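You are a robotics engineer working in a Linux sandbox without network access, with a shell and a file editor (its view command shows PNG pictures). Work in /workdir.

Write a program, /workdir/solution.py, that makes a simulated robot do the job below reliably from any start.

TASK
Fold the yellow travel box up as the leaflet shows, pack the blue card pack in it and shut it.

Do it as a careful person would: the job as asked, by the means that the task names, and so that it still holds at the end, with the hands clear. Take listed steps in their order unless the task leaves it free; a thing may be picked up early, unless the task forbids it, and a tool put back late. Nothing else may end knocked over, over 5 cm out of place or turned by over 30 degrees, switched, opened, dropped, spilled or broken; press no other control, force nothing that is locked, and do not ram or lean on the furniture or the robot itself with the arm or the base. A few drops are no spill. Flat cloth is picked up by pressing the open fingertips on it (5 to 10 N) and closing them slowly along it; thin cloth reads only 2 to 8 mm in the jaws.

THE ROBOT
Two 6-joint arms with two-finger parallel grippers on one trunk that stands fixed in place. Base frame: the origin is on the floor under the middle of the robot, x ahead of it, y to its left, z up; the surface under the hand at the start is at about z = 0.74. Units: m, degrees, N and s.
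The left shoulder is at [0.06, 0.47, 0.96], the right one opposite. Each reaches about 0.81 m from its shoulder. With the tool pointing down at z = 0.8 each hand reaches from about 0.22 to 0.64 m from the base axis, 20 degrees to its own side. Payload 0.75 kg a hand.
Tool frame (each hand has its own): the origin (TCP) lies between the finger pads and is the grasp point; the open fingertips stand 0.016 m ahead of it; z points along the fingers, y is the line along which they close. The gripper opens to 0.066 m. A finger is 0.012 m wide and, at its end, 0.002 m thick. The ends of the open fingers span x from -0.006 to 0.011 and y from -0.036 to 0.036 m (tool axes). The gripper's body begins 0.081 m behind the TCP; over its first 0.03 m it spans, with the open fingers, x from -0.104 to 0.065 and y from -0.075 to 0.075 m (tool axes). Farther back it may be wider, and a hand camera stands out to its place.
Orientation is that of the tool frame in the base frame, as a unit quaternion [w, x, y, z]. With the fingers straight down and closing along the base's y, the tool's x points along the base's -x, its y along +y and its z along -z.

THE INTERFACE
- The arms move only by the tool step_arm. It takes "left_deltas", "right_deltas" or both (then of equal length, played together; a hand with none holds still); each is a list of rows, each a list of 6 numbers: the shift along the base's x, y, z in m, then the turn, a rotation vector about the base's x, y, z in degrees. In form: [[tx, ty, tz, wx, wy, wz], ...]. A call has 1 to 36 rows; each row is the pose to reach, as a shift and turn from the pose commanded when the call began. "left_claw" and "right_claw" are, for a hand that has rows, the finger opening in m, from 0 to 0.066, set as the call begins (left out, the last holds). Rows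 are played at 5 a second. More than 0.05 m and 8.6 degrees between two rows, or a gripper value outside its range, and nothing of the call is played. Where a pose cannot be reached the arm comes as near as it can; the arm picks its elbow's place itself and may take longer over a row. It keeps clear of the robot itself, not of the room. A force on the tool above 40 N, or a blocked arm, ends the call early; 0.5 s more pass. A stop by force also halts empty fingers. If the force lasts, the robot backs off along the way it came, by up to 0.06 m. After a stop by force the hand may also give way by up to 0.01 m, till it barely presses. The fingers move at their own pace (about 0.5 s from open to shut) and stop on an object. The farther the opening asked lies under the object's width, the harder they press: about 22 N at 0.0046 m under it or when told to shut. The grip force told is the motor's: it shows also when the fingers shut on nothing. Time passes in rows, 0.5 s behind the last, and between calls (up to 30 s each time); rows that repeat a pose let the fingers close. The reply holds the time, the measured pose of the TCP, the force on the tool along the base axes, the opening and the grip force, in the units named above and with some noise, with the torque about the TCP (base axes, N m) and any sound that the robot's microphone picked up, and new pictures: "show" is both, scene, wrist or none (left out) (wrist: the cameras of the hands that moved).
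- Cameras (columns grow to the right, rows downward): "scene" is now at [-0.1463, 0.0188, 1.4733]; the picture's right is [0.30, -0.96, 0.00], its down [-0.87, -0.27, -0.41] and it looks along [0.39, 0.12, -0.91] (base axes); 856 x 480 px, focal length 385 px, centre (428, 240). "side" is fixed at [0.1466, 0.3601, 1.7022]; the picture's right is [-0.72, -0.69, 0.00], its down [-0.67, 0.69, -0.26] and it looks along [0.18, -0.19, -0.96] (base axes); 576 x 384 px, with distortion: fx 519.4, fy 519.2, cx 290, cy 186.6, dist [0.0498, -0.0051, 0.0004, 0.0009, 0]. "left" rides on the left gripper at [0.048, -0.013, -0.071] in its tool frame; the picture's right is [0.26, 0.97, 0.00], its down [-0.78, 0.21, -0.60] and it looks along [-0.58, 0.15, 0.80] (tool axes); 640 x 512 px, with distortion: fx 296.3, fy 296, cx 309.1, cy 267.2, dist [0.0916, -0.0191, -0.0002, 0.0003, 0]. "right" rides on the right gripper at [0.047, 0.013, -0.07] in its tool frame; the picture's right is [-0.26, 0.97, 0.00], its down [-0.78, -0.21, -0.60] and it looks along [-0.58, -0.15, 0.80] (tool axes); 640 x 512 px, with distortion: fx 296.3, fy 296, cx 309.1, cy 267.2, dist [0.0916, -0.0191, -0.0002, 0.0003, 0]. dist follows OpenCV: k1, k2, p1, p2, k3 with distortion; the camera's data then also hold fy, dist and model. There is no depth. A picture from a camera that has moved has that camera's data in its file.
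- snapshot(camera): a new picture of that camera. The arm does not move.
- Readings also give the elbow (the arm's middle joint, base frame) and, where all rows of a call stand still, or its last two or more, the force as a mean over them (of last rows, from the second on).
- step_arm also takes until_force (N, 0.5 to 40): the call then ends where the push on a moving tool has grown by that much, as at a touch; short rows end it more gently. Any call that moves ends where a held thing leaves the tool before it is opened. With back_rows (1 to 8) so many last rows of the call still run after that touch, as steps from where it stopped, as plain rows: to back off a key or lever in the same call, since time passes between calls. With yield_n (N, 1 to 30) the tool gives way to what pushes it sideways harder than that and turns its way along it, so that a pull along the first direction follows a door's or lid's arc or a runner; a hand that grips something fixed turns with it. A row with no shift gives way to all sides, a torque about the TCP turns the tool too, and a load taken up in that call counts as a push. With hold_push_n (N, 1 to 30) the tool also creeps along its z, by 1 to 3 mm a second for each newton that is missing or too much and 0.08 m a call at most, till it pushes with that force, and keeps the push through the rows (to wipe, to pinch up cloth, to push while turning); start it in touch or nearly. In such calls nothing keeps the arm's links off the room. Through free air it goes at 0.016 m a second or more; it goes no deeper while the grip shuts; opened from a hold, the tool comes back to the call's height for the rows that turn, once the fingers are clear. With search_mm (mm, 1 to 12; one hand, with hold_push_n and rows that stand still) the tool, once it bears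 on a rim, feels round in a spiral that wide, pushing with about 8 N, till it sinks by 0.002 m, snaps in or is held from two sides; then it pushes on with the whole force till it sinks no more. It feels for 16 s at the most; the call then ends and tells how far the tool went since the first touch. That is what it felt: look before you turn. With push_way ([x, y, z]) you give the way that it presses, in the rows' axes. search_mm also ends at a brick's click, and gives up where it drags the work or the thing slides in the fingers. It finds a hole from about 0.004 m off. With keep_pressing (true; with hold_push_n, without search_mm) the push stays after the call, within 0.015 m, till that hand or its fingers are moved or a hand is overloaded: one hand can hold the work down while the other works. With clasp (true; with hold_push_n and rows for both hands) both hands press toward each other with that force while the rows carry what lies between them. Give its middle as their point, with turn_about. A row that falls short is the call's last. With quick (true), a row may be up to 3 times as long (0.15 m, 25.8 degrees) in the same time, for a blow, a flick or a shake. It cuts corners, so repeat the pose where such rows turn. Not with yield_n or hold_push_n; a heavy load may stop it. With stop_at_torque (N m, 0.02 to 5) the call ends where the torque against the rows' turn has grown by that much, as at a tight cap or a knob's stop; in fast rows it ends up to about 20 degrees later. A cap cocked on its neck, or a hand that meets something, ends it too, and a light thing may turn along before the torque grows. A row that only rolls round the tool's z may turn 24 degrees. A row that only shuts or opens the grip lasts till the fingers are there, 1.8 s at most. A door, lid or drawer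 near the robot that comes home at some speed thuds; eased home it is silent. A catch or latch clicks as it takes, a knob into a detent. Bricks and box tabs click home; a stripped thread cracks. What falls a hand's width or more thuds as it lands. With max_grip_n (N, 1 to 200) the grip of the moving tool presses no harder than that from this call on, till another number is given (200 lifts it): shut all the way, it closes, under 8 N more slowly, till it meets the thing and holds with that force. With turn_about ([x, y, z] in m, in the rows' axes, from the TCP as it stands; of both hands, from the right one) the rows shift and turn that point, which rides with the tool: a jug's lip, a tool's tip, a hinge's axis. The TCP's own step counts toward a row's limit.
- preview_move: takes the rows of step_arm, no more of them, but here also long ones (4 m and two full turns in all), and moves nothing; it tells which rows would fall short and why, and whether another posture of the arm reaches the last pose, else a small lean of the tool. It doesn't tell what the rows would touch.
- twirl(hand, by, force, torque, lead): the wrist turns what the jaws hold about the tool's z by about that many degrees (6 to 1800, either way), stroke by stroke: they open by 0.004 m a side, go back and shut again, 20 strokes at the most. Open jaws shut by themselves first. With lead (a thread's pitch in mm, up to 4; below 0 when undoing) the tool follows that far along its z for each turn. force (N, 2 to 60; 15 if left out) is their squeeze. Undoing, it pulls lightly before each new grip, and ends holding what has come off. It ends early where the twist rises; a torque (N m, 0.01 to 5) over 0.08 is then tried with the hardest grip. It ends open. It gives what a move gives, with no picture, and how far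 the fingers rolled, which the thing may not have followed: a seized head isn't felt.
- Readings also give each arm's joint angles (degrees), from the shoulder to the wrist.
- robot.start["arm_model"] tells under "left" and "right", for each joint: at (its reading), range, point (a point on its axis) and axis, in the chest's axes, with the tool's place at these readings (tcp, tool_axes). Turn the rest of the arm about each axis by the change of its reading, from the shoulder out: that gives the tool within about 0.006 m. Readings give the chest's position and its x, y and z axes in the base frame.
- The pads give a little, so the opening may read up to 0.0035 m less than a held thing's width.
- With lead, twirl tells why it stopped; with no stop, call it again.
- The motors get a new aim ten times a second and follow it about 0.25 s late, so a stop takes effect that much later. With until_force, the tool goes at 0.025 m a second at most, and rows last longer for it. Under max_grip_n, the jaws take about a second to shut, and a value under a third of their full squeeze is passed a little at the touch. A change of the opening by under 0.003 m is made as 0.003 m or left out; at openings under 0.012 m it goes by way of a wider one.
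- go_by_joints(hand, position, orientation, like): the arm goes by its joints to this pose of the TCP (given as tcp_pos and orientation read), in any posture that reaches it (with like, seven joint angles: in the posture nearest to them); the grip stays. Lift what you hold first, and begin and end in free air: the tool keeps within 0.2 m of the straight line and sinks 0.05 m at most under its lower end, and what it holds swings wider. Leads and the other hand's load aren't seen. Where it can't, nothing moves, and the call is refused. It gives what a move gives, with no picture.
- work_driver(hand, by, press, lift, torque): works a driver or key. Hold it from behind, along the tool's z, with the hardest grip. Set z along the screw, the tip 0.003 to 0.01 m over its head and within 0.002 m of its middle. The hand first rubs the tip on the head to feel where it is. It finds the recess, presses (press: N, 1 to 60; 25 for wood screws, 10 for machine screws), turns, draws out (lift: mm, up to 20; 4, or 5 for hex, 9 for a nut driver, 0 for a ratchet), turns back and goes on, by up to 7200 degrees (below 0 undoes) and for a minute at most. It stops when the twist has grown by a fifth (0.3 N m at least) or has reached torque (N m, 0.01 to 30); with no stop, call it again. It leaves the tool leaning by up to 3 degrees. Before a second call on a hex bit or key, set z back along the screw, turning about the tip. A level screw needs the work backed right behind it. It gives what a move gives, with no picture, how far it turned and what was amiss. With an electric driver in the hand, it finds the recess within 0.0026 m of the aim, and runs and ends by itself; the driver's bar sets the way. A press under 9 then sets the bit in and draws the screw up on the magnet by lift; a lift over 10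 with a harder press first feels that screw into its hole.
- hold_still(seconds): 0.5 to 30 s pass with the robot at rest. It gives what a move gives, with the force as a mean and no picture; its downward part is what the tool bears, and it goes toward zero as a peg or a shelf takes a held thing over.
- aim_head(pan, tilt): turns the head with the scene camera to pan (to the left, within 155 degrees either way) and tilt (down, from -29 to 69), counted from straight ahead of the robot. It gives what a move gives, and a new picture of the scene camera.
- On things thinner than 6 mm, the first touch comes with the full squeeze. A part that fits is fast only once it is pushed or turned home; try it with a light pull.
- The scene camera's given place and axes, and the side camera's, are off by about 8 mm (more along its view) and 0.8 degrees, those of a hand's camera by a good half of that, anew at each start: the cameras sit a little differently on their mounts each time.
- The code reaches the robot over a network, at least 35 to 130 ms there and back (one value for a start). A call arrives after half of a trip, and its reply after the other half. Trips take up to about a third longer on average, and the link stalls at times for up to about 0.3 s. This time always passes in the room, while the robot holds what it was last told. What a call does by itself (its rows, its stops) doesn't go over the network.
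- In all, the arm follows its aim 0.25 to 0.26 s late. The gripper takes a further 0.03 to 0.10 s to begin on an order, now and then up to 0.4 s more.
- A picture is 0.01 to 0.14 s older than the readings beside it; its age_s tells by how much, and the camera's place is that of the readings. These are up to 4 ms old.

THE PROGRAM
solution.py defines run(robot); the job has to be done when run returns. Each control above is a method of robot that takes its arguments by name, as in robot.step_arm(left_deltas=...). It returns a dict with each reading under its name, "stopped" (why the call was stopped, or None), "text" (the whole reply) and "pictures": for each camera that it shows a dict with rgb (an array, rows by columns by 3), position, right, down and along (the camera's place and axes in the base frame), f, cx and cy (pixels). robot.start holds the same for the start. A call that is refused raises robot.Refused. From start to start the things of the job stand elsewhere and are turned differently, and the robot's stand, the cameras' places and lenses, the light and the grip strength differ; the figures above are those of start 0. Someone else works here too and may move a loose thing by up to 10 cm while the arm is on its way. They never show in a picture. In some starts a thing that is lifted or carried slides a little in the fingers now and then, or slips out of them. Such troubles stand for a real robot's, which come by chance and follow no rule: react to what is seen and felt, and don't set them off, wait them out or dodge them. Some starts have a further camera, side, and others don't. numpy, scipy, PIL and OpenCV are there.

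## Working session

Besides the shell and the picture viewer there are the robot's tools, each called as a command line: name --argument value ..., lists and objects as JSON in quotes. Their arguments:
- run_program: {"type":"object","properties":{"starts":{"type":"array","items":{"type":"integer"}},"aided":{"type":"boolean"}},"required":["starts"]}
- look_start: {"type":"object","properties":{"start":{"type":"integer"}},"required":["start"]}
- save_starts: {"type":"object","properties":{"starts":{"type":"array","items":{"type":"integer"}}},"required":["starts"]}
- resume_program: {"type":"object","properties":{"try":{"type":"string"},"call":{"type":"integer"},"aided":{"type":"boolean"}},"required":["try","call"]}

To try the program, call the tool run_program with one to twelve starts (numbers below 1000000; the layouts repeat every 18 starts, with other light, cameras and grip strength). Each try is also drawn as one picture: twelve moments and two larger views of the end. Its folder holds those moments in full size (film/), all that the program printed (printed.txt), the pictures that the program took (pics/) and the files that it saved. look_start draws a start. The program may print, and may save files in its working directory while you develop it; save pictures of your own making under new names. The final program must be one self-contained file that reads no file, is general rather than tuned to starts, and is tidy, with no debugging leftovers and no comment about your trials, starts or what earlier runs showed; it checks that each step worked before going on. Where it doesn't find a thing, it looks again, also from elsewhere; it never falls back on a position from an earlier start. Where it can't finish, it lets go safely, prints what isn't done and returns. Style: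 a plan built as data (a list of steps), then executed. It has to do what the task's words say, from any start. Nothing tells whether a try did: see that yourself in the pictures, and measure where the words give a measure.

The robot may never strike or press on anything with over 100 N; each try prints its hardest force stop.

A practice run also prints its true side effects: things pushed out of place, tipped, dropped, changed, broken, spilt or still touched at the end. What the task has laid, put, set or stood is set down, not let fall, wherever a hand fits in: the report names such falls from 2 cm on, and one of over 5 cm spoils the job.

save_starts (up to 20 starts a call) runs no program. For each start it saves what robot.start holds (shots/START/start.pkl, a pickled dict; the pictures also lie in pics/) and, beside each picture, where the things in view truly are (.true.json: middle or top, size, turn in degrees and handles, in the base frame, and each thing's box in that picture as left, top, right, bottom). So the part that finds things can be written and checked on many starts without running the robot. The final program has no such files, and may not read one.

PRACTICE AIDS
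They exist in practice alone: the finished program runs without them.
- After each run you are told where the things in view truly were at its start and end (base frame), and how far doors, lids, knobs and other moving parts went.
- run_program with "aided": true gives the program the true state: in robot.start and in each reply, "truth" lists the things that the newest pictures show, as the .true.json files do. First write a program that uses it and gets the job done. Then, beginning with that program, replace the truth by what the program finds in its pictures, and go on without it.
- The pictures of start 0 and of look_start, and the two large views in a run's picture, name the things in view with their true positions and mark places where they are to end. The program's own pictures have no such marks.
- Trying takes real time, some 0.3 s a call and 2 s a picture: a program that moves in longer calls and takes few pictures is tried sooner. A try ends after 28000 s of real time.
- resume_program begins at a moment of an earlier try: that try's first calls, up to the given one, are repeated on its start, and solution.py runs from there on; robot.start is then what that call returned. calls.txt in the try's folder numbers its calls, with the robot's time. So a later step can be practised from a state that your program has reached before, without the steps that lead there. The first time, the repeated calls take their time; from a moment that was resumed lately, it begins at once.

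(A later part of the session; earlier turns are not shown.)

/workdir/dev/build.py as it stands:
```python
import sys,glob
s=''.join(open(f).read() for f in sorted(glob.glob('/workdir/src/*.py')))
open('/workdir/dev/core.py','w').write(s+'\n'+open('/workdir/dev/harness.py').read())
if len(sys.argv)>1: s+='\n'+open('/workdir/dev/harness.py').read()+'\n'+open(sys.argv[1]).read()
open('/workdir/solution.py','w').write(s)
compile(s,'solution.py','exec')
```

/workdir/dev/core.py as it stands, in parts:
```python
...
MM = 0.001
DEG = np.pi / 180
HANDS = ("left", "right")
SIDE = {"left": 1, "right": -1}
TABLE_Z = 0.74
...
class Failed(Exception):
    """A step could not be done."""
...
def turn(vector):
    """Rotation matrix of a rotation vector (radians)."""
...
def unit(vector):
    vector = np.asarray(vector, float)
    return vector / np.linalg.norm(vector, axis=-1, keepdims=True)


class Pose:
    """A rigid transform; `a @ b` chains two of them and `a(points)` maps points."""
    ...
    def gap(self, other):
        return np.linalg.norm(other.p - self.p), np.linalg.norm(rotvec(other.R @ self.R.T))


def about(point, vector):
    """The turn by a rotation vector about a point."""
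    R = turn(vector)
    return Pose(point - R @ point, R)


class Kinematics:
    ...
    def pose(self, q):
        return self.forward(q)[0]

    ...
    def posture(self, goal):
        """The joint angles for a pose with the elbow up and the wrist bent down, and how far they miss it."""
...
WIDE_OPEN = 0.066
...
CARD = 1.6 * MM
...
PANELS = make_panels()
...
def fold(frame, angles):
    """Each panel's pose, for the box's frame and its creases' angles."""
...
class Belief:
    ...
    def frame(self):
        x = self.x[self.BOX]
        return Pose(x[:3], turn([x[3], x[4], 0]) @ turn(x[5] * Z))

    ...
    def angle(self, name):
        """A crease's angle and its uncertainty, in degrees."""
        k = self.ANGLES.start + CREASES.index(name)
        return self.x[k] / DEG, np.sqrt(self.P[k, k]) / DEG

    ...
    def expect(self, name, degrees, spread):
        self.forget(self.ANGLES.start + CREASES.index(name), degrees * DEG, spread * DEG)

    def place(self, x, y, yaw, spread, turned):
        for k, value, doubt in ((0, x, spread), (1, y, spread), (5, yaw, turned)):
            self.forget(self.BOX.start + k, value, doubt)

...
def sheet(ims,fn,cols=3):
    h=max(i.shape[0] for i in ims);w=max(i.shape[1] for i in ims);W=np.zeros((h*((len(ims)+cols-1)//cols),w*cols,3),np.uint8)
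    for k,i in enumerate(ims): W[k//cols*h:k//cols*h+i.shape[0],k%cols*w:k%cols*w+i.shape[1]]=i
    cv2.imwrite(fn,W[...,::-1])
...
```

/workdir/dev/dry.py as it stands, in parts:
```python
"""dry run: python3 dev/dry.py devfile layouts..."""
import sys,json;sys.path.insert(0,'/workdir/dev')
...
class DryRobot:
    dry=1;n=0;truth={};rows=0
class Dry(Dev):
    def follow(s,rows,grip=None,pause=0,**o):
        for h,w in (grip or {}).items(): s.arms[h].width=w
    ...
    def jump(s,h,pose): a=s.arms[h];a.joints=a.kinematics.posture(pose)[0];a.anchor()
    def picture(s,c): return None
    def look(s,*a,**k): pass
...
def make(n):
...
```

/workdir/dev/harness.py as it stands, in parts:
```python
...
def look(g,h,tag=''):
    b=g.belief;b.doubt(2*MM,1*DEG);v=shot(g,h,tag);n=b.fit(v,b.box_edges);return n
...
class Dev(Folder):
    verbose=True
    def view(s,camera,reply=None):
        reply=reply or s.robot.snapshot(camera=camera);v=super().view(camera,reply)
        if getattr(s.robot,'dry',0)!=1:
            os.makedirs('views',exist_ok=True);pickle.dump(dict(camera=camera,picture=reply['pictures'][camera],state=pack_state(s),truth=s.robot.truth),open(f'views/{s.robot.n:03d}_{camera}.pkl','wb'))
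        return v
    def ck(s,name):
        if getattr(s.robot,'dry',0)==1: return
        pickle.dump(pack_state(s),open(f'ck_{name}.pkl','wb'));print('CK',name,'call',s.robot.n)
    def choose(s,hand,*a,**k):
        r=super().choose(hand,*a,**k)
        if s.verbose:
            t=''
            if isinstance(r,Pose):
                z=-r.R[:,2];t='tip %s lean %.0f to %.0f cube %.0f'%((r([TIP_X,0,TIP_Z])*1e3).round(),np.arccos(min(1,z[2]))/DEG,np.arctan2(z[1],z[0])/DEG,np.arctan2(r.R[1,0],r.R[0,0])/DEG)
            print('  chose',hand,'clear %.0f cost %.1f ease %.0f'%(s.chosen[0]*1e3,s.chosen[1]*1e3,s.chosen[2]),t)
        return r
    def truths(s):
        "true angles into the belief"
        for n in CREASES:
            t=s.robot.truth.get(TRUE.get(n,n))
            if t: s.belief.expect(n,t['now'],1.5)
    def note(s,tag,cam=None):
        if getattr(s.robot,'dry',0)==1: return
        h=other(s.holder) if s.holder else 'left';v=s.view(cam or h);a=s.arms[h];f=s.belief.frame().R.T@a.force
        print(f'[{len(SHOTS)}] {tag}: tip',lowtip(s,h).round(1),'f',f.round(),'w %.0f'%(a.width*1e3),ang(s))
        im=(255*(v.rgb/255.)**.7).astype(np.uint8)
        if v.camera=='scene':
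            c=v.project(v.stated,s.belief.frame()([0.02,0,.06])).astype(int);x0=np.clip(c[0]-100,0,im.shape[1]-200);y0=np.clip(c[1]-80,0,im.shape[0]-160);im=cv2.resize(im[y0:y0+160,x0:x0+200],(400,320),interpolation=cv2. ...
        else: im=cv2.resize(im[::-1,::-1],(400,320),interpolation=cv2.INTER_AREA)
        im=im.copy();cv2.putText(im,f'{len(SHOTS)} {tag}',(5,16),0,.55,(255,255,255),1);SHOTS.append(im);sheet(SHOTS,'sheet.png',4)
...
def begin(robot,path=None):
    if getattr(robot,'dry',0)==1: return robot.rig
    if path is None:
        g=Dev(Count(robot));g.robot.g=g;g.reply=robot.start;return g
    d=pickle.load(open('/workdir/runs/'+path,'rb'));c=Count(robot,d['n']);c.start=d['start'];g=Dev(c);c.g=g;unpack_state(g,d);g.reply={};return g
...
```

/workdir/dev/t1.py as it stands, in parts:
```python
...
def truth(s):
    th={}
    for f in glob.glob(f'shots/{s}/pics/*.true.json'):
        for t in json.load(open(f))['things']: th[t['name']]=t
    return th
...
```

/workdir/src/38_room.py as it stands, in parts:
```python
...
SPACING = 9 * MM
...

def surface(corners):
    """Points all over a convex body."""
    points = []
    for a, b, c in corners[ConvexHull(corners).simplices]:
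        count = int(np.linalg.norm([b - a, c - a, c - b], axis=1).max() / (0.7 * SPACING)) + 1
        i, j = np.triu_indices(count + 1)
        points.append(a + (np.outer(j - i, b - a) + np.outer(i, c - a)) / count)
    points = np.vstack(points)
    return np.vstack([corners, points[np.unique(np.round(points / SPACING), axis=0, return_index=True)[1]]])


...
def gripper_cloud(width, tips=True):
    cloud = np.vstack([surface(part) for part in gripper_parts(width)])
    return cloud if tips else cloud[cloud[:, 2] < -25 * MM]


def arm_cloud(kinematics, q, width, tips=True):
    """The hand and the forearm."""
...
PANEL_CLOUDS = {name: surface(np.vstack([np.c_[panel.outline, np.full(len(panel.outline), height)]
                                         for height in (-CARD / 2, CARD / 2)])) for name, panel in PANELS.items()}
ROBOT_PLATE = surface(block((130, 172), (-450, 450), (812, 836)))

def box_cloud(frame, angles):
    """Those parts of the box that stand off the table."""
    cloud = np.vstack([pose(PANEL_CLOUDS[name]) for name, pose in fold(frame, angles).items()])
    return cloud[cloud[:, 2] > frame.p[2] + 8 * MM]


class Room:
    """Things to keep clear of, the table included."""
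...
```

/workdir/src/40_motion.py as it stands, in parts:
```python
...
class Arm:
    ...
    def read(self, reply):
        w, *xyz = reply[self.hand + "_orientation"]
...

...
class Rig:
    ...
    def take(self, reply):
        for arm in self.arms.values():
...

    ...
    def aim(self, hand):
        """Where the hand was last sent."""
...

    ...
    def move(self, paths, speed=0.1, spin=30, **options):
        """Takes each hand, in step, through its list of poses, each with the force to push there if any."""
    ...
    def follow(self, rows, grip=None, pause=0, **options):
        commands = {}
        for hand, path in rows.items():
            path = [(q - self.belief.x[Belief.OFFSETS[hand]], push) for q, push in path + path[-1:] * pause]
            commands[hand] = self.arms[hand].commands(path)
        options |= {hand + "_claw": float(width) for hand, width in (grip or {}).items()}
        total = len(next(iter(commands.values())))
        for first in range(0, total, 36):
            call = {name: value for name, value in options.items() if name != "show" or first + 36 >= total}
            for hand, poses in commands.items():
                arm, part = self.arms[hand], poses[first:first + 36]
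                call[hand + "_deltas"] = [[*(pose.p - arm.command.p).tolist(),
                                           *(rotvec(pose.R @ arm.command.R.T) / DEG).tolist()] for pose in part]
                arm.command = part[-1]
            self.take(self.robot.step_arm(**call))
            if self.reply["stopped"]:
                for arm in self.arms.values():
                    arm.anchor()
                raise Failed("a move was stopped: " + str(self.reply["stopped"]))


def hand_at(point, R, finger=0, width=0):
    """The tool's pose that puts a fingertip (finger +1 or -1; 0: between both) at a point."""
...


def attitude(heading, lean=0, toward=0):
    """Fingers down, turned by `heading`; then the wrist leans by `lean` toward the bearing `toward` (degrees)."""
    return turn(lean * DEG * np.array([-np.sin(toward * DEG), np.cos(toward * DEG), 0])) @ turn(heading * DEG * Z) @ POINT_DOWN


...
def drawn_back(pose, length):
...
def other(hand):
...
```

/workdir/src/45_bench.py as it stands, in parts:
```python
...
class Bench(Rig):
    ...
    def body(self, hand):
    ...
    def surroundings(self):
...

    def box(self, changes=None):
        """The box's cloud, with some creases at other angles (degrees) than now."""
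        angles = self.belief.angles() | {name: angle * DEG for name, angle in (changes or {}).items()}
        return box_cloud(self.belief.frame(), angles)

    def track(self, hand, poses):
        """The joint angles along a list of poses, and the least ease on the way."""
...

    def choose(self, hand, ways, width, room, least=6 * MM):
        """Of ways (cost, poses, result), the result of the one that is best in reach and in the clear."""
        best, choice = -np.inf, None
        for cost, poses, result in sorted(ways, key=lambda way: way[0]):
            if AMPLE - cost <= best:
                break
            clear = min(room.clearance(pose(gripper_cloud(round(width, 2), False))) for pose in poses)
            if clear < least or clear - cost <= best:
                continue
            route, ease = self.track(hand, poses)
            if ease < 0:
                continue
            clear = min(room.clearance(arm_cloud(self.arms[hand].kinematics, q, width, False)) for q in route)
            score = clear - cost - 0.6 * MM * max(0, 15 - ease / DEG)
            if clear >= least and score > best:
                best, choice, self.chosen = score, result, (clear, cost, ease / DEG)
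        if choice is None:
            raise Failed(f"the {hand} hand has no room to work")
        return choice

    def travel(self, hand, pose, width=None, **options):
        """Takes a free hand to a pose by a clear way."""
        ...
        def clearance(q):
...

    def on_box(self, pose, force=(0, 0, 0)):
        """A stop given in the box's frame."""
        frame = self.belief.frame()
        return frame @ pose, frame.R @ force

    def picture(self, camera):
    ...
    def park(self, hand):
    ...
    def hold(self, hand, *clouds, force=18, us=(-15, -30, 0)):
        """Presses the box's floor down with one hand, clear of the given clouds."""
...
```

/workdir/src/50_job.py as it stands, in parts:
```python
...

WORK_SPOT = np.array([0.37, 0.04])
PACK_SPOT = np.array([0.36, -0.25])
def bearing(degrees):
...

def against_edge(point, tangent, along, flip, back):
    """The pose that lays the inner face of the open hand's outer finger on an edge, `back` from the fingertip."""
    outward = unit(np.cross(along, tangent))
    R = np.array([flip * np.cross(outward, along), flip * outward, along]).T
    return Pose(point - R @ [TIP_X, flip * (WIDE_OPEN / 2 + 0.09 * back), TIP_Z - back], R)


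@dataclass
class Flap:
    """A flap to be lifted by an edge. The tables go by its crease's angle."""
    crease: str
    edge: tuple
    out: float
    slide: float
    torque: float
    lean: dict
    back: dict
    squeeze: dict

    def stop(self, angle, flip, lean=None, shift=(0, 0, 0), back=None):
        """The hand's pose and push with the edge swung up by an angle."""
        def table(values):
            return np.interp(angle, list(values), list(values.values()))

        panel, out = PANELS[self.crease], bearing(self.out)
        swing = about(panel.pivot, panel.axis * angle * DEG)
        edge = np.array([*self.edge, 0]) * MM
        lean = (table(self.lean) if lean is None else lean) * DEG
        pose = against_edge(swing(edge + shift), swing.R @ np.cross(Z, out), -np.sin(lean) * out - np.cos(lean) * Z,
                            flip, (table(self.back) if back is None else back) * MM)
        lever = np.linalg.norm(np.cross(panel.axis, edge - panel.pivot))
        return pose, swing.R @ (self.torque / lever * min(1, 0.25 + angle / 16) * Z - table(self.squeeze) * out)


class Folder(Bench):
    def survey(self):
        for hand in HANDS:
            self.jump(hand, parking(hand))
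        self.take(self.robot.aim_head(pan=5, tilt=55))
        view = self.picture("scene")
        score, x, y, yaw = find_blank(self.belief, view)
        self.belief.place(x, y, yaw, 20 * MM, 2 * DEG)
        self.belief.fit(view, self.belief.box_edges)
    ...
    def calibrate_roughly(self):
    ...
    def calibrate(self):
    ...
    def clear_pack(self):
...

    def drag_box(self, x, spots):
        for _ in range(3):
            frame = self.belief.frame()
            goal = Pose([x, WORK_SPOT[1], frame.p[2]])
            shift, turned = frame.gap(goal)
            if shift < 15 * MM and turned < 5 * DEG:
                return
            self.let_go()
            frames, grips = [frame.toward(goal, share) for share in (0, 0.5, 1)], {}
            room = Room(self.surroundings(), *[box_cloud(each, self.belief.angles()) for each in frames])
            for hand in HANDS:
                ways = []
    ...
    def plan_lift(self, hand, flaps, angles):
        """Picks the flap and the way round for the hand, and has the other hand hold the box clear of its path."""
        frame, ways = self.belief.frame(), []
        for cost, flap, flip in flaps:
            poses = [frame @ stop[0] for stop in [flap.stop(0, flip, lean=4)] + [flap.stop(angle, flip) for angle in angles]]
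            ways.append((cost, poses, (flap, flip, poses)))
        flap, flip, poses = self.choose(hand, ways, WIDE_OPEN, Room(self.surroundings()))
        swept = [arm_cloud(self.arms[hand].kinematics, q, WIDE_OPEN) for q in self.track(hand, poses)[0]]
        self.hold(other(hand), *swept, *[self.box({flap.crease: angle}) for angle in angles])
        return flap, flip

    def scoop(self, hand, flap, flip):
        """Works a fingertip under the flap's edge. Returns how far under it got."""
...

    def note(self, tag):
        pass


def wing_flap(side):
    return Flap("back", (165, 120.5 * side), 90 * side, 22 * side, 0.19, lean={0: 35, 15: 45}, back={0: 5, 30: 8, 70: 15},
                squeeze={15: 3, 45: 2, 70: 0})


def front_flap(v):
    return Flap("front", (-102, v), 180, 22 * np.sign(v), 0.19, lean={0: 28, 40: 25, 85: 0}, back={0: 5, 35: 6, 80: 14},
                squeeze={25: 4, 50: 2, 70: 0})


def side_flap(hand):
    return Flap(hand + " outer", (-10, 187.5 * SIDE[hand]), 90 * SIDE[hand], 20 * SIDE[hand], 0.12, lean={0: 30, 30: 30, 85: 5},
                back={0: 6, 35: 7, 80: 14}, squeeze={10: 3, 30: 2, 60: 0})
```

```bash
cd /workdir; python3 - <<'EOF'
import re
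p='src/38_room.py';s=open(p).read()
s=s.replace('''def surface(corners):
    """Points all over a convex body."""
    points = []
    for a, b, c in corners[ConvexHull(corners).simplices]:
        count = int(np.linalg.norm([b - a, c - a, c - b], axis=1).max() / (0.7 * SPACING)) + 1
        i, j = np.triu_indices(count + 1)
        points.append(a + (np.outer(j - i, b - a) + np.outer(i, c - a)) / count)
    points = np.vstack(points)
    return np.vstack([corners, points[np.unique(np.round(points / SPACING), axis=0, return_index=True)[1]]])
''','''def surface(corners, spacing=SPACING):
    """Points all over a convex body."""
    points = []
    for a, b, c in corners[ConvexHull(corners).simplices]:
        count = int(np.linalg.norm([b - a, c - a, c - b], axis=1).max() / (0.7 * spacing)) + 1
        i, j = np.triu_indices(count + 1)
        points.append(a + (np.outer(j - i, b - a) + np.outer(i, c - a)) / count)
    points = np.vstack(points)
    return np.vstack([corners, points[np.unique(np.round(points / spacing), axis=0, return_index=True)[1]]])
''')
s=s.replace('''                                         for height in (-CARD / 2, CARD / 2)])) for name, panel in PANELS.items()}''','''                                         for height in (-CARD / 2, CARD / 2)]), 5 * MM) for name, panel in PANELS.items()}''')
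s=s.replace('''def box_cloud(frame, angles):
    """Those parts of the box that stand off the table."""
    cloud = np.vstack([pose(PANEL_CLOUDS[name]) for name, pose in fold(frame, angles).items()])''','''def box_cloud(frame, angles, but=()):
    """Those parts of the box that stand off the table."""
    cloud = np.vstack([pose(PANEL_CLOUDS[name]) for name, pose in fold(frame, angles).items() if name not in but])''')
open(p,'w').write(s)
p='src/45_bench.py';s=open(p).read()
s=s.replace('''    def box(self, changes=None):''','''    def box(self, changes=None, but=()):''').replace("return box_cloud(self.belief.frame(), angles)","return box_cloud(self.belief.frame(), angles, but)")
s=s.replace('''    def choose(self, hand, ways, width, room, least=6 * MM):''','''    def choose(self, hand, ways, width, room, least=6 * MM, tips=False):''')
s=s.replace("room.clearance(pose(gripper_cloud(round(width, 2), False)))","room.clearance(pose(gripper_cloud(round(width, 2), tips)))").replace("clear = min(room.clearance(arm_cloud(self.arms[hand].kinematics, q, width, False)) for q in route)","clear = min(room.clearance(arm_cloud(self.arms[hand].kinematics, q, width, tips)) for q in route)")
s=s.replace('''    def on_box(self''','''    def sweep(self, hand, poses, width):
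        """The clouds of an arm that goes through these poses."""
        return [arm_cloud(self.arms[hand].kinematics, q, width) for q in self.track(hand, poses)[0]]

    def on_box(self''')
open(p,'w').write(s)
p='src/40_motion.py';s=open(p).read()
s=s.replace('''def attitude(''','''def pointing(along, closing):
    """The tool's axes for fingers that point one way and close along another."""
    along = unit(along)
    across = unit(np.cross(closing, along))
    return np.array([across, np.cross(along, across), along]).T


def attitude(''')
open(p,'w').write(s)
p='src/50_job.py';s=open(p).read()
a=s.index('def against_edge');b=s.index('@dataclass\nclass Flap')
s=s[:a]+s[b:]
a=s.index('        lean = (table(self.lean)');b=s.index('class Folder')
s=s[:a]+'''        lean = (table(self.lean) if lean is None else lean) * DEG
        along, inside = -np.sin(lean) * out - np.cos(lean) * Z, swing.R @ Z
        outward = unit(np.cross(along, swing.R @ np.cross(Z, out)))
        face = along - 0.09 * outward
        face = unit(face - max(0, face @ inside) * inside)
        tip = swing(edge + shift) + (table(self.back) if back is None else back) * MM * face
        lever = np.linalg.norm(np.cross(panel.axis, edge - panel.pivot))
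        push = self.torque / lever * min(1, 0.25 + angle / 16) * Z - table(self.squeeze) * out
        return hand_at(tip, pointing(along, flip * outward), flip, WIDE_OPEN), swing.R @ push


'''+s[b:]
s=s.replace('''        swept = [arm_cloud(self.arms[hand].kinematics, q, WIDE_OPEN) for q in self.track(hand, poses)[0]]
        self.hold(other(hand), *swept, *[self.box({flap.crease: angle}) for angle in angles])''','''        self.hold(other(hand), *self.sweep(hand, poses, WIDE_OPEN), *[self.box({flap.crease: angle}) for angle in angles],
                  us=flap.holds)''')
s=s.replace("    squeeze: dict\n","    squeeze: dict\n    holds: tuple\n")
s=s.replace('''    def note(self, tag):''','''    def turn_lid(self, angle):
        """Takes the lid by its side and swings the back wall over with it."""
        hand, now = "left", self.belief.angle("back")[0]
        self.park("right")

        def stop(degrees, flip, slant):
            swing = about(PANELS["back"].pivot, PANELS["back"].axis * degrees * DEG)
            return self.belief.frame() @ swing @ hand_at(np.array([185, 62, 0]) * MM, pointing(-bearing(90 - slant), flip * Z))

        ways = [(abs(slant - 30) * 0.2 * MM, [stop(each, flip, slant) for each in np.linspace(now, angle, 5)], (flip, slant))
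                for flip, slant in product((1, -1), (20, 30, 40))]
        way = self.choose(hand, ways, 0.03, Room(self.surroundings(), self.body("right")))
        self.travel(hand, drawn_back(stop(now, *way), 0.09), 0.044, show="wrist")
        self.look(hand)
        now = self.belief.angle("back")[0]
        self.move({hand: [drawn_back(stop(now, *way), 0.07), stop(now, *way)]}, speed=0.06)
        self.move({hand: [stop(now, *way)]}, grip={hand: 0}, pause=3)
        self.note("pinched")
        for a, b in ((now, 90), (90, 120), (120, angle)):
            self.move({hand: [(stop(each, *way), -np.interp(each, [60, 85, 110, 140], [0, 4, 4, 2]) * Z) for each in np.linspace(a, b, 6)]},
                      speed=0.06, spin=25)
            self.note(f"back {b}")
        self.take(self.robot.hold_still(seconds=15))
        self.move({hand: [(stop(each, *way), -3 * Z) for each in np.linspace(angle, 0.6 * angle, 8)]}, speed=0.06, spin=25)
        self.note("returned")
        self.belief.expect("back", 0.6 * angle, 5)
        self.move({hand: [self.aim(hand)]}, grip={hand: 0.044}, pause=2)
        self.move({hand: [drawn_back(self.aim(hand), 0.09)]}, show="wrist")
        self.look(hand, 6 * MM)

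    def sweep_round(self, hand, name, spot, angle, force):
        """Leads a small flap round its crease with the closed fingertips."""
        panel, now = PANELS[name], self.belief.angle(name)[0]
        angles = np.linspace(now - 22, angle, 12)

        def stop(degrees, R, share):
            swing = self.belief.poses()[panel.parent] @ about(panel.pivot, panel.axis * degrees * DEG)
            spin = turn(share * degrees * DEG * (swing.R @ panel.axis))
            return hand_at(swing(np.array([*spot, -3]) * MM), spin @ self.belief.frame().R @ R), force * swing.R[:, 2]

        side, ways = SIDE[hand], []
        for lean, toward, heading, share in product((15, 35, 50, 62), (60, 90, 120), range(-180, 180, 45), (0, 0.35, -0.35)):
            R = attitude(heading * side, lean, toward * side)
            poses = [stop(each, R, share)[0] for each in angles[[0, 3, 6, 9, 11]]]
            ways.append(((abs(share) * 4 + abs(lean - 35) * 0.05) * MM, poses, (R, share, poses)))
        *way, poses = self.choose(hand, ways, 0, Room(self.surroundings(), self.box(but=[name])), tips=True)
        self.hold(other(hand), *self.sweep(hand, poses, 0))
        self.travel(hand, drawn_back(poses[0], 0.05), 0, show="wrist")
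        self.look(hand)
        self.move({hand: [stop(angles[0], *way)[0]]})
        self.note(name)
        self.move({hand: [stop(each, *way) for each in angles[1:7]]}, speed=0.05)
        self.note(name)
        self.move({hand: [stop(each, *way) for each in angles[7:]]}, speed=0.05)
        self.take(self.robot.hold_still(seconds=12))
        self.note(name)
        self.belief.expect(name, 0.6 * angle, 8)
        self.move({hand: [stop(each, *way)[0] for each in np.linspace(angle, 0.6 * angle - 25, 5)]}, speed=0.06)
        self.move({hand: [drawn_back(self.aim(hand), 0.05)]}, show="wrist")
        self.look(hand)
        self.note(name + " %.0f±%.0f" % self.belief.angle(name))

    def note(self, tag):''')
s=s.replace("squeeze={15: 3, 45: 2, 70: 0})","squeeze={15: 3, 45: 2, 70: 0}, holds=(-15, -30, 0))")
s=s.replace('''lean={0: 28, 40: 25, 85: 0}, back={0: 5, 35: 6, 80: 14},
                squeeze={25: 4, 50: 2, 70: 0})''','''lean={0: 28, 40: 25, 90: 10, 130: 5},
                back={0: 5, 35: 6, 80: 11}, squeeze={5: 3, 25: 1.5, 50: 0}, holds=(10, 20, 30))''')
s=s.replace("squeeze={10: 3, 30: 2, 60: 0})","squeeze={10: 3, 30: 2, 60: 0}, holds=(0, -15))")
open(p,'w').write(s)
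p='dev/harness.py';s=open(p).read()
s=s.replace("""            print('  chose',hand""","""            if isinstance(r,tuple) and isinstance(r[0],np.ndarray):
                z=-r[0][:,2];t='lean %.0f to %.0f cube %.0f %s'%(np.arccos(min(1,z[2]))/DEG,np.arctan2(z[1],z[0])/DEG,np.arctan2(r[0][1,0],r[0][0,0])/DEG,r[1])
            elif isinstance(r,tuple): t=[x for x in r if isinstance(x,(int,float))]
            print('  chose',hand""")
s=s.replace("""h=other(s.holder) if s.holder else 'left';""","""h=other(s.holder) if s.holder else s.active;""").replace("    verbose=True\n","    verbose=True;active='left'\n")
s+='''
def lift(g,h,flaps,angles,notes,dwell=0,tries=4):
    flap,flip=g.plan_lift(h,flaps,angles);dry=getattr(g.robot,'dry',0)==1
    for k in range(tries):
        g.belief.expect(flap.crease,2,3)
        depth=g.scoop(h,flap,flip);last=4
        for a in notes:
            g.move({h:[g.on_box(*flap.stop(x,flip)) for x in np.linspace(last,a,7)[1:]]},speed=.02 if a<=20 else .04,spin=20,show='wrist');last=a
            if dry: continue
            t=g.robot.truth.get(flap.crease)
            if t and t['now']<a*.3 and a>10: g.note('missed');break
            g.truths();g.look(h);g.note(f'{a}')
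        else:
            if dwell: g.take(g.robot.hold_still(seconds=dwell))
            rest=last*(.6 if dwell else .47);g.belief.expect(flap.crease,rest,5)
            g.move({h:[g.on_box(flap.stop(x,flip)[0]) for x in np.linspace(last,rest-15,6)]},speed=.06)
            g.move({h:[drawn_back(g.aim(h),.04)]},show='wrist');g.look(h);g.note('rest %.0f'%g.belief.angle(flap.crease)[0]);return
        g.move({h:[drawn_back(g.aim(h),.02)]})
    raise Failed('no lift')
'''
open(p,'w').write(s)
p='dev/dry.py';s=open(p).read()
s=s.replace("    dry=1;n=0;truth={};rows=0\n","    dry=1;n=0;truth={};rows=0\n    def hold_still(s,seconds): s.rows+=5*seconds;return {}\n").replace("    def picture(s,c): return None","    def take(s,r): pass\n    def picture(s,c): return None")
open(p,'w').write(s)
EOF
cat > dev/f5.py <<'EOF'
def run(robot):
    g=begin(robot,'018_start10/ck_placed.pkl')
    if getattr(robot,'dry',0)==1: g.survey();g.belief.place(.373,.043,0,.001,.01);g.pack=Pose([*PACK_SPOT,TABLE_Z])
    h='left';lift(g,h,[(0,wing_flap(1),1),(.003,wing_flap(1),-1)],[0,12,30,50,70,90,108],[20,108]);g.belief.expect('left wing',12,6);g.ck('back1')
    lift(g,h,[(0,front_flap(45),1),(.003,front_flap(45),-1)],[0,30,60,90,120,147],[20,90,147],15);g.ck('front')
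    g.turn_lid(150);g.note('back %.0f'%g.belief.angle('back')[0]);g.ck('back')
    if getattr(robot,'dry',0)!=1: return
    for h in HANDS:
        for wall,s in (('front',-1),('back',1)):
            g.sweep_round(h,f'{h} {wall} ear',(s*74,SIDE[h]*123),135,1.2)
EOF
python3 dev/build.py dev/f5.py; time python3 dev/dry.py dev/f5.py 10
```

```text
== layout 10
  chose left clear 25 cost 0.0 ease 7 [1]
  chose right clear 23 cost 3.8 ease 23 tip [-30. -45.   1.] lean 30 to -160 cube -87
   FAILED the left hand cannot reach [0.56 0.13 0.76] ['run', 'lift', 'scoop', 'move']
   calls 4 robot time 10 cpu 1
real	0m2.046s
user	0m2.017s
sys	0m0.090s
```

```bash
cd /workdir; cat > dev/t7.py <<'EOF'
import sys;sys.path.insert(0,'/workdir/dev')
from dry import *
r=make(10);g=r.rig;b=g.belief;b.place(.373,.043,0,.001,.01);fr=b.frame();K=g.arms['left'].kinematics;print(K.range.T/DEG)
f=wing_flap(1)
for a,l,sh in ((0,4,(.022,.01,.025)),(0,4,(.022,.006,.008)),(0,4,(.022,0,0)),(0,35,(0,0,0)),(15,None,(0,0,0)),(50,None,(0,0,0)),(90,None,(0,0,0)),(108,None,(0,0,0))):
    P=fr@f.stop(a,1,l,sh)[0];q,m=K.posture(P);print(a,l,P.p,q/DEG,m*1e3)
EOF
python3 dev/t7.py
```

```text
[[-175. -104.    2. -175. -105. -175.]
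 [ 175.   70.  178.  175.  126.  175.]]
0 4 [0.56 0.14 0.78] [32.06 66.11 33.23  3.48 78.59 31.36] 0.0026477482151223996
0 4 [0.56 0.14 0.76] [32.38 68.7  31.31  3.48 77.9  31.64] 0.0029617191394925107
0 4 [0.56 0.13 0.75] [32.87 70.   27.6   3.45 78.99 32.2 ] 15.246637126293301
0 35 [0.54 0.14 0.77] [23.88 52.63 70.09 42.93 50.4  -2.37] 2.5815034029471386e-05
15 None [0.53 0.15 0.8 ] [ 21.17  48.    77.85  57.25  51.66 -26.1 ] 3.5352271146307084e-05
50 None [0.48 0.15 0.85] [ 23.48  34.89  92.75  59.06  49.13 -56.17] 3.1678100581193186e-05
90 None [0.4  0.16 0.85] [  26.5    22.73  114.26   68.23   42.92 -116.31] 4.260051271774695e-05
108 None [0.37 0.17 0.84] [  27.16   21.11  121.65   74.75   40.66 -149.02] 5.194955234322527e-05
```

```bash
cd /workdir; python3 - <<'EOF'
p='src/50_job.py';s=open(p).read()
s=s.replace("WORK_SPOT = np.array([0.37, 0.04])","NEAR_SPOT = np.array([0.335, 0.06])\nWORK_SPOT = np.array([0.39, 0.04])")
s=s.replace('''    def drag_box(self, x, spots):
''','''    def drag_box(self, spot):
        spots = [(0, 150), (0, 115), (140, 95)][:3 if self.belief.angle("back")[0] < 5 else 2]
        length = (self.belief.poses()["tuck"]([0.255, 0, 0]) - self.belief.frame().p) @ self.belief.frame().R[:, 0]
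        x = min(spot[0], self.leaflet[np.abs(self.leaflet[:, 1] - spot[1]) < 0.12, 0].min(initial=1) - length - 0.02)
''').replace("goal = Pose([x, WORK_SPOT[1], frame.p[2]])","goal = Pose([x, spot[1], frame.p[2]])")
open(p,'w').write(s)
EOF
cat > dev/f5.py <<'EOF'
def run(robot):
    g=begin(robot);g.survey();g.calibrate_roughly();g.clear_pack();g.drag_box(NEAR_SPOT);g.calibrate();g.ck('placed')
    h='left';lift(g,h,[(0,wing_flap(1),1),(.003,wing_flap(1),-1)],[0,12,30,50,70,90,108],[20,108]);g.belief.expect('left wing',12,6);g.ck('back1')
    g.drag_box(WORK_SPOT);print(g.belief.frame().p);g.ck('moved')
    lift(g,h,[(0,front_flap(45),1),(.003,front_flap(45),-1)],[0,30,60,90,120,147],[20,90,147],15);g.ck('front')
    g.turn_lid(150);g.note('back %.0f'%g.belief.angle('back')[0]);g.ck('back')
    if getattr(robot,'dry',0)!=1: return
    for h in HANDS:
        for wall,s in (('front',-1),('back',1)):
            g.sweep_round(h,f'{h} {wall} ear',(s*74,SIDE[h]*123),135,1.2)
EOF
python3 dev/build.py dev/f5.py; time python3 dev/dry.py dev/f5.py 10 5
```

```text
== layout 10
  chose left clear 25 cost 0.0 ease 50 tip [428. 218. 891.] lean 10 to 100 cube 160
  chose right clear 25 cost 2.0 ease 32 tip [428.  18. 891.] lean 30 to -100 cube -163
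  chose left clear 25 cost 0.0 ease 23 tip [  0. 150.   1.] lean 0 to -180 cube 135
  chose right clear 25 cost 2.4 ease 13 tip [   0. -150.    1.] lean 30 to -160 cube -132
  chose left clear 25 cost 0.0 ease 17 [1]
  chose right clear 22 cost 5.3 ease 22 tip [-30. -65.   1.] lean 30 to -160 cube 132
   WARN call 22 plate right 7
   WARN call 23 plate right 10
  chose left clear 23 cost 1.2 ease 9 tip [  0. 150.   1.] lean 15 to 160 cube 134
  chose right clear 25 cost 1.2 ease 17 tip [   0. -150.    1.] lean 15 to -125 cube -135
[0.39 0.04 0.74]
  chose left clear 25 cost 3.0 ease 27 [-1]
  chose right clear 13 cost 6.5 ease 23 tip [ 20. -65.   1.] lean 45 to -90 cube 145
  chose left clear 13 cost 0.0 ease 8 [1, 30]
  chose left clear 10 cost 0.8 ease 30 lean 50 to 90 cube 180 0
  chose right clear 16 cost 4.5 ease 20 tip [  0. -45.   1.] lean 15 to -160 cube -1
  chose left clear 7 cost 0.8 ease 17 lean 50 to 120 cube -170 0
  chose right clear 12 cost 0.8 ease 25 lean 50 to -90 cube -180 0
  chose left clear 16 cost 4.5 ease 25 tip [ 0. 45.  1.] lean 15 to 160 cube 1
  chose right clear 12 cost 2.1 ease 4 lean 50 to -60 cube -140 0.35
   calls 97 robot time 315 cpu 20
== layout 5
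  chose left clear 25 cost 0.0 ease 40 tip [282. 222. 891.] lean 10 to 100 cube 160
  chose right clear 25 cost 1.0 ease 34 tip [282.  72. 891.] lean 20 to -100 cube -162
  chose left clear 25 cost 1.2 ease 20 tip [  0. 150.   1.] lean 15 to 55 cube 135
  chose right clear 25 cost 4.0 ease 15 tip [140. -95.   1.] lean 0 to -180 cube -135
  chose left clear 25 cost 0.0 ease 9 [1]
   FAILED the right hand has no room to work ['run', 'lift', 'plan_lift', 'hold', 'choose', 'choose']
   calls 20 robot time 53 cpu 4
real	0m23.781s
user	0m23.586s
sys	0m0.081s
```

run_program --starts '[10]' --aided true

```text
start 10: the program crashed; ended at 48 s after 21 calls; force stops 0; side effects: none; picture: runs/025_start10/film.png
truly, at the start (base frame, m): yellow travel box middle [0.398, 0.168, 0.741], turned -76.0 degrees; blue card pack middle [0.419, -0.208, 0.752], turned -86.0 degrees; yellow travel box inside top [0.402, 0.169, 0.742], turned -76.0 degrees; yellow travel box left outer wall middle [0.37, 0.279, 0.741], turned to -0.0 degrees (shut 90.0, open 0.0); yellow travel box left front ear middle [0.295, 0.258, 0.741], turned to -0.0 degrees (shut 90.0, open 0.0); yellow travel box left wall top middle [0.364, 0.304, 0.741], turned to 0.0 degrees (shut 90.0, open 0.0); yellow travel box left inner wall middle [0.357, 0.329, 0.741], turned to 0.0 degrees (shut 90.0, open 0.0); yellow travel box front wall middle [0.322, 0.149, 0.741], turned to 0.0 degrees (shut 90.0, open 0.0); yellow travel box left back ear middle [0.446, 0.297, 0.741], turned to 0.0 degrees (shut 90.0, open 0.0); yellow travel box back wall middle [0.475, 0.188, 0.741], turned to -0.0 degrees (shut 90.0, open 0.0); yellow travel box right front ear middle [0.351, 0.04, 0.741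], turned to -0.0 degrees (shut 90.0, open 0.0); yellow travel box left lid wing middle [0.529, 0.305, 0.741], turned to 0.0 degrees (shut 90.0, open 0.0); yellow travel box right inner wall middle [0.439, 0.008, 0.741], turned to 0.0 degrees (shut 90.0, open 0.0); yellow travel box right wall top middle [0.433, 0.033, 0.741], turned to 0.0 degrees (shut 90.0, open 0.0); yellow travel box right outer wall middle [0.427, 0.058, 0.741], turned to 0.0 degrees (shut 90.0, open 0.0); yellow travel box lid middle [0.551, 0.208, 0.741], turned to -0.0 degrees (shut 90.0, open 0.0)
truly, at the end (base frame, m): yellow travel box middle [0.344, 0.068, 0.741], turned -90.0 degrees; blue card pack middle [0.36, -0.25, 0.752], turned -86.0 degrees; yellow travel box inside top [0.348, 0.068, 0.742], turned -90.0 degrees; yellow travel box left back ear middle [0.421, 0.181, 0.741], turned to 0.0 degrees (shut 90.0, open 0.0); yellow travel box left wall top middle [0.343, 0.208, 0.741], turned to 0.3 degrees (shut 90.0, open 0.0); yellow travel box left outer wall middle [0.343, 0.183, 0.741], turned to -0.0 degrees (shut 90.0, open 0.0); yellow travel box right inner wall middle [0.344, -0.098, 0.741], turned to 0.1 degrees (shut 90.0, open 0.0); yellow travel box right wall top middle [0.344, -0.072, 0.741], turned to -0.1 degrees (shut 90.0, open 0.0); yellow travel box left inner wall middle [0.343, 0.234, 0.741], turned to 0.3 degrees (shut 90.0, open 0.0); yellow travel box right outer wall middle [0.344, -0.046, 0.741], turned to -0.0 degrees (shut 90.0, open 0.0); yellow travel box right front ear middle [0.266, -0.045, 0.741], turned to 0.0 degrees (shut 90.0, open 0.0); yellow travel box left lid wing middle [0.504, 0.168, 0.741], turned to 0.1 degrees (shut 90.0, open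 0.0); yellow travel box right back ear middle [0.422, -0.044, 0.741], turned to 0.0 degrees (shut 90.0, open 0.0); yellow travel box left front ear middle [0.265, 0.181, 0.741], turned to 0.0 degrees (shut 90.0, open 0.0); yellow travel box back wall middle [0.423, 0.068, 0.741], turned to -0.0 degrees (shut 90.0, open 0.0); yellow travel box lid middle [0.502, 0.069, 0.741], turned to 0.0 degrees (shut 90.0, open 0.0)
truly, parts that move: yellow travel box left outer wall turns from 90 (shut) to 0 (open) degrees: -0 at the start, -0.1 to -0 on the way, -0 at the end; yellow travel box left front ear turns from 90 (shut) to 0 (open) degrees: -0 at the start, -0 to -0 on the way, 0 at the end; yellow travel box left wall top turns from 90 (shut) to 0 (open) degrees: 0 at the start, 0 to 0.3 on the way, 0.3 at the end; yellow travel box left inner wall turns from 90 (shut) to 0 (open) degrees: 0 at the start, 0 to 0.3 on the way, 0.3 at the end; yellow travel box front wall turns from 90 (shut) to 0 (open) degrees: 0 at the start, 0 to 0.1 on the way, 0.1 at the end; yellow travel box left back ear turns from 90 (shut) to 0 (open) degrees: 0 at the start, 0 to 0 on the way, 0 at the end; yellow travel box back wall turns from 90 (shut) to 0 (open) degrees: -0 at the start, -0 to -0 on the way, -0 at the end; yellow travel box right front ear turns from 90 (shut) to 0 (open) degrees: -0 at the start, -0 to -0 on the way, 0 at the end
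  chose left clear 25 cost 0.0 ease 50 tip [433. 217. 891.] lean 10 to 100 cube 160
  chose right clear 25 cost 2.0 ease 33 tip [421.  16. 891.] lean 30 to -100 cube -163
  chose left clear 25 cost 0.0 ease 23 tip [  0. 150.   1.] lean 0 to -180 cube 135
  chose right clear 25 cost 2.4 ease 13 tip [   0. -150.    1.] lean 30 to -160 cube -132
Traceback (most recent call last):
  File "solution.py", line 1450, in run
    g=begin(robot);g.survey();g.calibrate_roughly();g.clear_pack();g.drag_box(NEAR_SPOT);g.calibrate();g.ck('placed')
                                                                                         ~~~~~~~~~~~^^
  File "solution.py", line 1101, in calibrate
    self.travel(hand, self.belief.frame() @ hand_at(np.array(point) * [1, side, 1] * MM, R), WIDE_OPEN, show="wrist")
    ~~~~~~~~~~~^^^^^^^^^^^^^^^^^^^^^^^^^^^^^^^^^^^^^^^^^^^^^^^^^^^^^^^^^^^^^^^^^^^^^^^^^^^^^^^^^^^^^^^^^^^^^^^^^^^^^^
  File "solution.py", line 973, in travel
    self.swing(hand, best[1], grip=None if width is None else {hand: width}, **options)
    ~~~~~~~~~~^^^^^^^^^^^^^^^^^^^^^^^^^^^^^^^^^^^^^^^^^^^^^^^^^^^^^^^^^^^^^^^^^^^^^^^^^
  File "solution.py", line 818, in swing
    self.follow({hand: rows}, **options)
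    ~~~~~~~~~~~^^^^^^^^^^^^^^^^^^^^^^^^^
  File "solution.py", line 834, in follow
    self.take(self.robot.step_arm(**call))
              ~~~~~~~~~~~~~~~~~~~^^^^^^^^
  File "solution.py", line 1303, in call
    s.n+=1;r=f(**kw)
             ~^^^^^^
Refused: row 1 steps farther than a row can; nothing moved
```

```bash
cd /workdir; python3 - <<'EOF'
p='src/40_motion.py';s=open(p).read()
s=s.replace('''            commands[hand] = self.arms[hand].commands(path)
''','''            commands[hand] = [self.arms[hand].command] + self.arms[hand].commands(path)
        steps = np.array([[a.gap(b) for a, b in zip(poses, poses[1:])] for poses in commands.values()])
        parts = (steps / [0.048, 8.3 * DEG]).max(axis=(0, 2)).astype(int) + 1
        commands = {hand: [a.toward(b, (k + 1) / count) for a, b, count in zip(poses, poses[1:], parts) for k in range(count)]
                    for hand, poses in commands.items()}
''').replace("        total = len(next(iter(commands.values())))\n","        total = parts.sum()\n")
open(p,'w').write(s)
EOF
python3 dev/build.py dev/f5.py
```

```text
(no output)
```

run_program --starts '[10]' --aided true

```text
start 10: the program crashed; ended at 155 s after 87 calls; force stops 0; side effects: travel box is still touched; picture: runs/026_start10/film.png
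truly, at the start (base frame, m): yellow travel box middle [0.398, 0.168, 0.741], turned -76.0 degrees; blue card pack middle [0.419, -0.208, 0.752], turned -86.0 degrees; yellow travel box inside top [0.402, 0.169, 0.742], turned -76.0 degrees; yellow travel box left outer wall middle [0.37, 0.279, 0.741], turned to -0.0 degrees (shut 90.0, open 0.0); yellow travel box left front ear middle [0.295, 0.258, 0.741], turned to -0.0 degrees (shut 90.0, open 0.0); yellow travel box left wall top middle [0.364, 0.304, 0.741], turned to 0.0 degrees (shut 90.0, open 0.0); yellow travel box left inner wall middle [0.357, 0.329, 0.741], turned to 0.0 degrees (shut 90.0, open 0.0); yellow travel box front wall middle [0.322, 0.149, 0.741], turned to 0.0 degrees (shut 90.0, open 0.0); yellow travel box left back ear middle [0.446, 0.297, 0.741], turned to 0.0 degrees (shut 90.0, open 0.0); yellow travel box back wall middle [0.475, 0.188, 0.741], turned to -0.0 degrees (shut 90.0, open 0.0); yellow travel box right front ear middle [0.351, 0.04, 0.741], turned to -0.0 degrees (shut 90.0, open 0.0); yellow travel box left lid wing middle [0.529, 0.305, 0.741], turned to 0.0 degrees (shut 90.0, open 0.0); yellow travel box right inner wall middle [0.439, 0.008, 0.741], turned to 0.0 degrees (shut 90.0, open 0.0); yellow travel box right wall top middle [0.433, 0.033, 0.741], turned to 0.0 degrees (shut 90.0, open 0.0); yellow travel box right outer wall middle [0.427, 0.058, 0.741], turned to 0.0 degrees (shut 90.0, open 0.0); yellow travel box lid middle [0.551, 0.208, 0.741], turned to -0.0 degrees (shut 90.0, open 0.0)
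truly, at the end (base frame, m): yellow travel box middle [0.36, 0.058, 0.741], turned -101.0 degrees; blue card pack middle [0.36, -0.25, 0.752], turned -86.0 degrees; yellow travel box inside top [0.364, 0.057, 0.742], turned -101.0 degrees; yellow travel box right outer wall middle [0.338, -0.054, 0.741], turned to 0.1 degrees (shut 90.0, open 0.0); yellow travel box right front ear middle [0.262, -0.037, 0.741], turned to 0.1 degrees (shut 90.0, open 0.0); yellow travel box right wall top middle [0.333, -0.079, 0.741], turned to -0.1 degrees (shut 90.0, open 0.0); yellow travel box front wall middle [0.283, 0.074, 0.741], turned to 0.2 degrees (shut 90.0, open 0.0); yellow travel box left back ear middle [0.459, 0.153, 0.741], turned to 0.5 degrees (shut 90.0, open 0.0); yellow travel box right inner wall middle [0.328, -0.104, 0.741], turned to 0.1 degrees (shut 90.0, open 0.0); yellow travel box left lid wing middle [0.537, 0.124, 0.741], turned to -0.1 degrees (shut 90.0, open 0.0); yellow travel box right back ear middle [0.415, -0.068, 0.741], turned to 0.0 degrees (shut 90.0, open 0.0); yellow travel box left wall top middle [0.388, 0.196, 0.741], turned to 0.0 degrees (shut 90.0, open 0.0); yellow travel box left inner wall middle [0.393, 0.221, 0.742], turned to 0.3 degrees (shut 90.0, open 0.0); yellow travel box left outer wall middle [0.383, 0.17, 0.741], turned to 0.4 degrees (shut 90.0, open 0.0); yellow travel box back wall middle [0.438, 0.043, 0.741], turned to -0.0 degrees (shut 90.0, open 0.0); yellow travel box lid middle [0.515, 0.027, 0.741], turned to 0.0 degrees (shut 90.0, open 0.0)
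truly, parts that move: yellow travel box left outer wall turns from 90 (shut) to 0 (open) degrees: -0 at the start, -0.1 to 0.5 on the way, 0.4 at the end; yellow travel box left front ear turns from 90 (shut) to 0 (open) degrees: -0 at the start, -0 to -0 on the way, 0 at the end; yellow travel box left wall top turns from 90 (shut) to 0 (open) degrees: 0 at the start, 0 to 0.1 on the way, 0 at the end; yellow travel box left inner wall turns from 90 (shut) to 0 (open) degrees: 0 at the start, 0 to 0.3 on the way, 0.3 at the end; yellow travel box front wall turns from 90 (shut) to 0 (open) degrees: 0 at the start, 0 to 0.2 on the way, 0.2 at the end; yellow travel box left back ear turns from 90 (shut) to 0 (open) degrees: 0 at the start, 0 to 0.6 on the way, 0.5 at the end; yellow travel box back wall turns from 90 (shut) to 0 (open) degrees: -0 at the start, -0 to 2.3 on the way, -0 at the end; yellow travel box right front ear turns from 90 (shut) to 0 (open) degrees: -0 at the start, -0 to 0.1 on the way, 0.1 at the end
-19.5 9.0: tip [180.8 101.    8. ] f [ 0.  0. -2.] w 66 box [0.351, 0.064, 0.741] -5 t0 lw=1
[8] dropped -19.4 2.6 4.7: tip [184.4 123.1   3.7] f [ 6. -4. -2.] w 66 box [0.351, 0.064, 0.741] -5 t0 lw=1
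[9] second -20.8 -9.8 0.2: tip [185.8 110.7  -0.8] f [-4.  6.  5.] w 66 box [0.353, 0.063, 0.741] -6 t0 
[10] wedged 14.9 -26.2 1.1: tip [150.1  94.2   0.1] f [ 3. -1. -1.] w 66 box [0.357, 0.06, 0.741] -9 t0 lbe=1 lo=0
[11] missed: tip [148.4 106.   36.2] f [ 4. -2. -2.] w 66 box [0.357, 0.06, 0.741] -9 t0 lbe=1 lo=0
[12] edge -16.6 -13.5 -0.2: tip [181.6 107.   -1.2] f [-5.  5.  4.] w 66 box [0.357, 0.061, 0.741] -9 t0 lbe=1 lo=0
[13] nudged -10.8 -30.4 7.9: tip [175.8  90.1   6.9] f [-1.  0. -2.] w 66 box [0.358, 0.06, 0.741] -9 t0 lbe=1 lo=0 lw=1
[14] dropped -17.3 -6.7 4.2: tip [182.3 113.8   3.2] f [ 5. -4. -2.] w 66 box [0.358, 0.06, 0.741] -9 t0 lbe=1 lo=0 lw=1
[15] second -19.5 -19.3 0.2: tip [184.5 101.2  -0.8] f [-6.  8.  6.] w 66 box [0.358, 0.06, 0.741] -9 t0 lbe=1 lw=1
[16] wedged 5.9 -44.1 0.8: tip [159.1  76.3  -0.2] f [ 5. -3. -0.] w 66 box [0.36, 0.058, 0.741] -11 t0 lbe=1 lo=0
[17] missed: tip [149.1 107.2  35.7] f [ 4. -1. -2.] w 66 box [0.36, 0.058, 0.741] -11 t0 lbe=1 lo=0
[18] edge -17.1 -13.1 -0.1: tip [182.1 107.4  -1.1] f [-4.  4.  2.] w 66 box [0.36, 0.058, 0.741] -11 t0 lbe=1
[19] nudged -12.5 -26.6 7.5: tip [177.5  93.9   6.5] f [-1.  0. -2.] w 66 box [0.36, 0.058, 0.741] -11 t0 lbe=1
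[20] dropped -17.1 -6.5 4.2: tip [182.1 114.    3.2] f [ 4. -4. -2.] w 66 box [0.36, 0.058, 0.741] -11 t0 lbe=1
[21] second -14.5 -26.6 0.3: tip [179.5  93.9  -0.7] f [-5.  5.  2.] w 66 box [0.36, 0.058, 0.741] -11 t0 lbe=1
[22] wedged 12.7 -29.8 1.0: tip [152.3  90.7   0. ] f [ 6. -2. -1.] w 66 box [0.36, 0.058, 0.741] -11 t0 lbe=0
[23] missed: tip [149.4 107.3  36.3] f [ 4. -1. -2.] w 66 box [0.36, 0.058, 0.741] -11 t0 lbe=0
Traceback (most recent call last):
  File "solution.py", line 1455, in run
    h='left';lift(g,h,[(0,wing_flap(1),1),(.003,wing_flap(1),-1)],[0,12,30,50,70,90,108],[20,108]);g.belief.expect('left wing',12,6);g.ck('back1')
             ~~~~^^^^^^^^^^^^^^^^^^^^^^^^^^^^^^^^^^^^^^^^^^^^^^^^^^^^^^^^^^^^^^^^^^^^^^^^^^^^^^^^^
  File "solution.py", line 1451, in lift
    raise Failed('no lift')
<run_path>.Failed: no lift
```

```bash
cd /workdir; head -18 runs/026_start10/printed.txt; python3 - <<'EOF'
import cv2
im=cv2.imread('runs/026_start10/sheet.png');cv2.imwrite('pics/t.png',cv2.resize(im[:960],None,fx=.85,fy=.85,interpolation=cv2.INTER_AREA))
EOF
```

```text
  chose left clear 25 cost 0.0 ease 50 tip [433. 217. 891.] lean 10 to 100 cube 160
  chose right clear 25 cost 2.0 ease 33 tip [421.  16. 891.] lean 30 to -100 cube -163
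  chose left clear 25 cost 0.0 ease 23 tip [  0. 150.   1.] lean 0 to -180 cube 135
  chose right clear 25 cost 2.4 ease 13 tip [   0. -150.    1.] lean 30 to -160 cube -132
CK placed call 24
  chose left clear 24 cost 0.0 ease 18 [1]
  chose right clear 23 cost 5.3 ease 23 tip [-30. -65.   1.] lean 30 to -160 cube 132
[0] edge -21.8 -5.0 -0.1: tip [186.8 115.5  -1.1] f [-2.  6.  5.] w 66 box [0.345, 0.066, 0.741] -1 t0 
[1] nudged -21.1 -14.6 8.1: tip [186.1 105.9   7.1] f [ 1. -1. -2.] w 66 box [0.346, 0.066, 0.741] -1 t0 lw=1
[2] dropped -22.7 1.8 4.5: tip [187.7 122.3   3.5] f [ 4. -4. -3.] w 66 box [0.346, 0.066, 0.741] -1 t0 lw=1
[3] second -21.9 -8.0 0.0: tip [186.9 112.5  -1. ] f [-4.  8.  4.] w 66 box [0.347, 0.066, 0.741] -2 t0 lw=1
[4] wedged 6.6 -16.9 1.0: tip [158.4 103.6   0. ] f [6. 1. 1.] w 66 box [0.349, 0.065, 0.741] -3 t0 back=2 lw=5 lid=0
[5] missed: tip [150.1 108.5  35.3] f [ 3. -2. -2.] w 66 box [0.349, 0.065, 0.741] -3 t0 
[6] edge -19.6 -4.9 0.1: tip [184.6 115.6  -0.9] f [-2.  7.  2.] w 66 box [0.35, 0.064, 0.741] -4 t0 
[7] nudged -15.8 -19.5 9.0: tip [180.8 101.    8. ] f [ 0.  0. -2.] w 66 box [0.351, 0.064, 0.741] -5 t0 lw=1
[8] dropped -19.4 2.6 4.7: tip [184.4 123.1   3.7] f [ 6. -4. -2.] w 66 box [0.351, 0.064, 0.741] -5 t0 lw=1
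[9] second -20.8 -9.8 0.2: tip [185.8 110.7  -0.8] f [-4.  6.  5.] w 66 box [0.353, 0.063, 0.741] -6 t0 
[10] wedged 14.9 -26.2 1.1: tip [150.1  94.2   0.1] f [ 3. -1. -1.] w 66 box [0.357, 0.06, 0.741] -9 t0 lbe=1 lo=0
```

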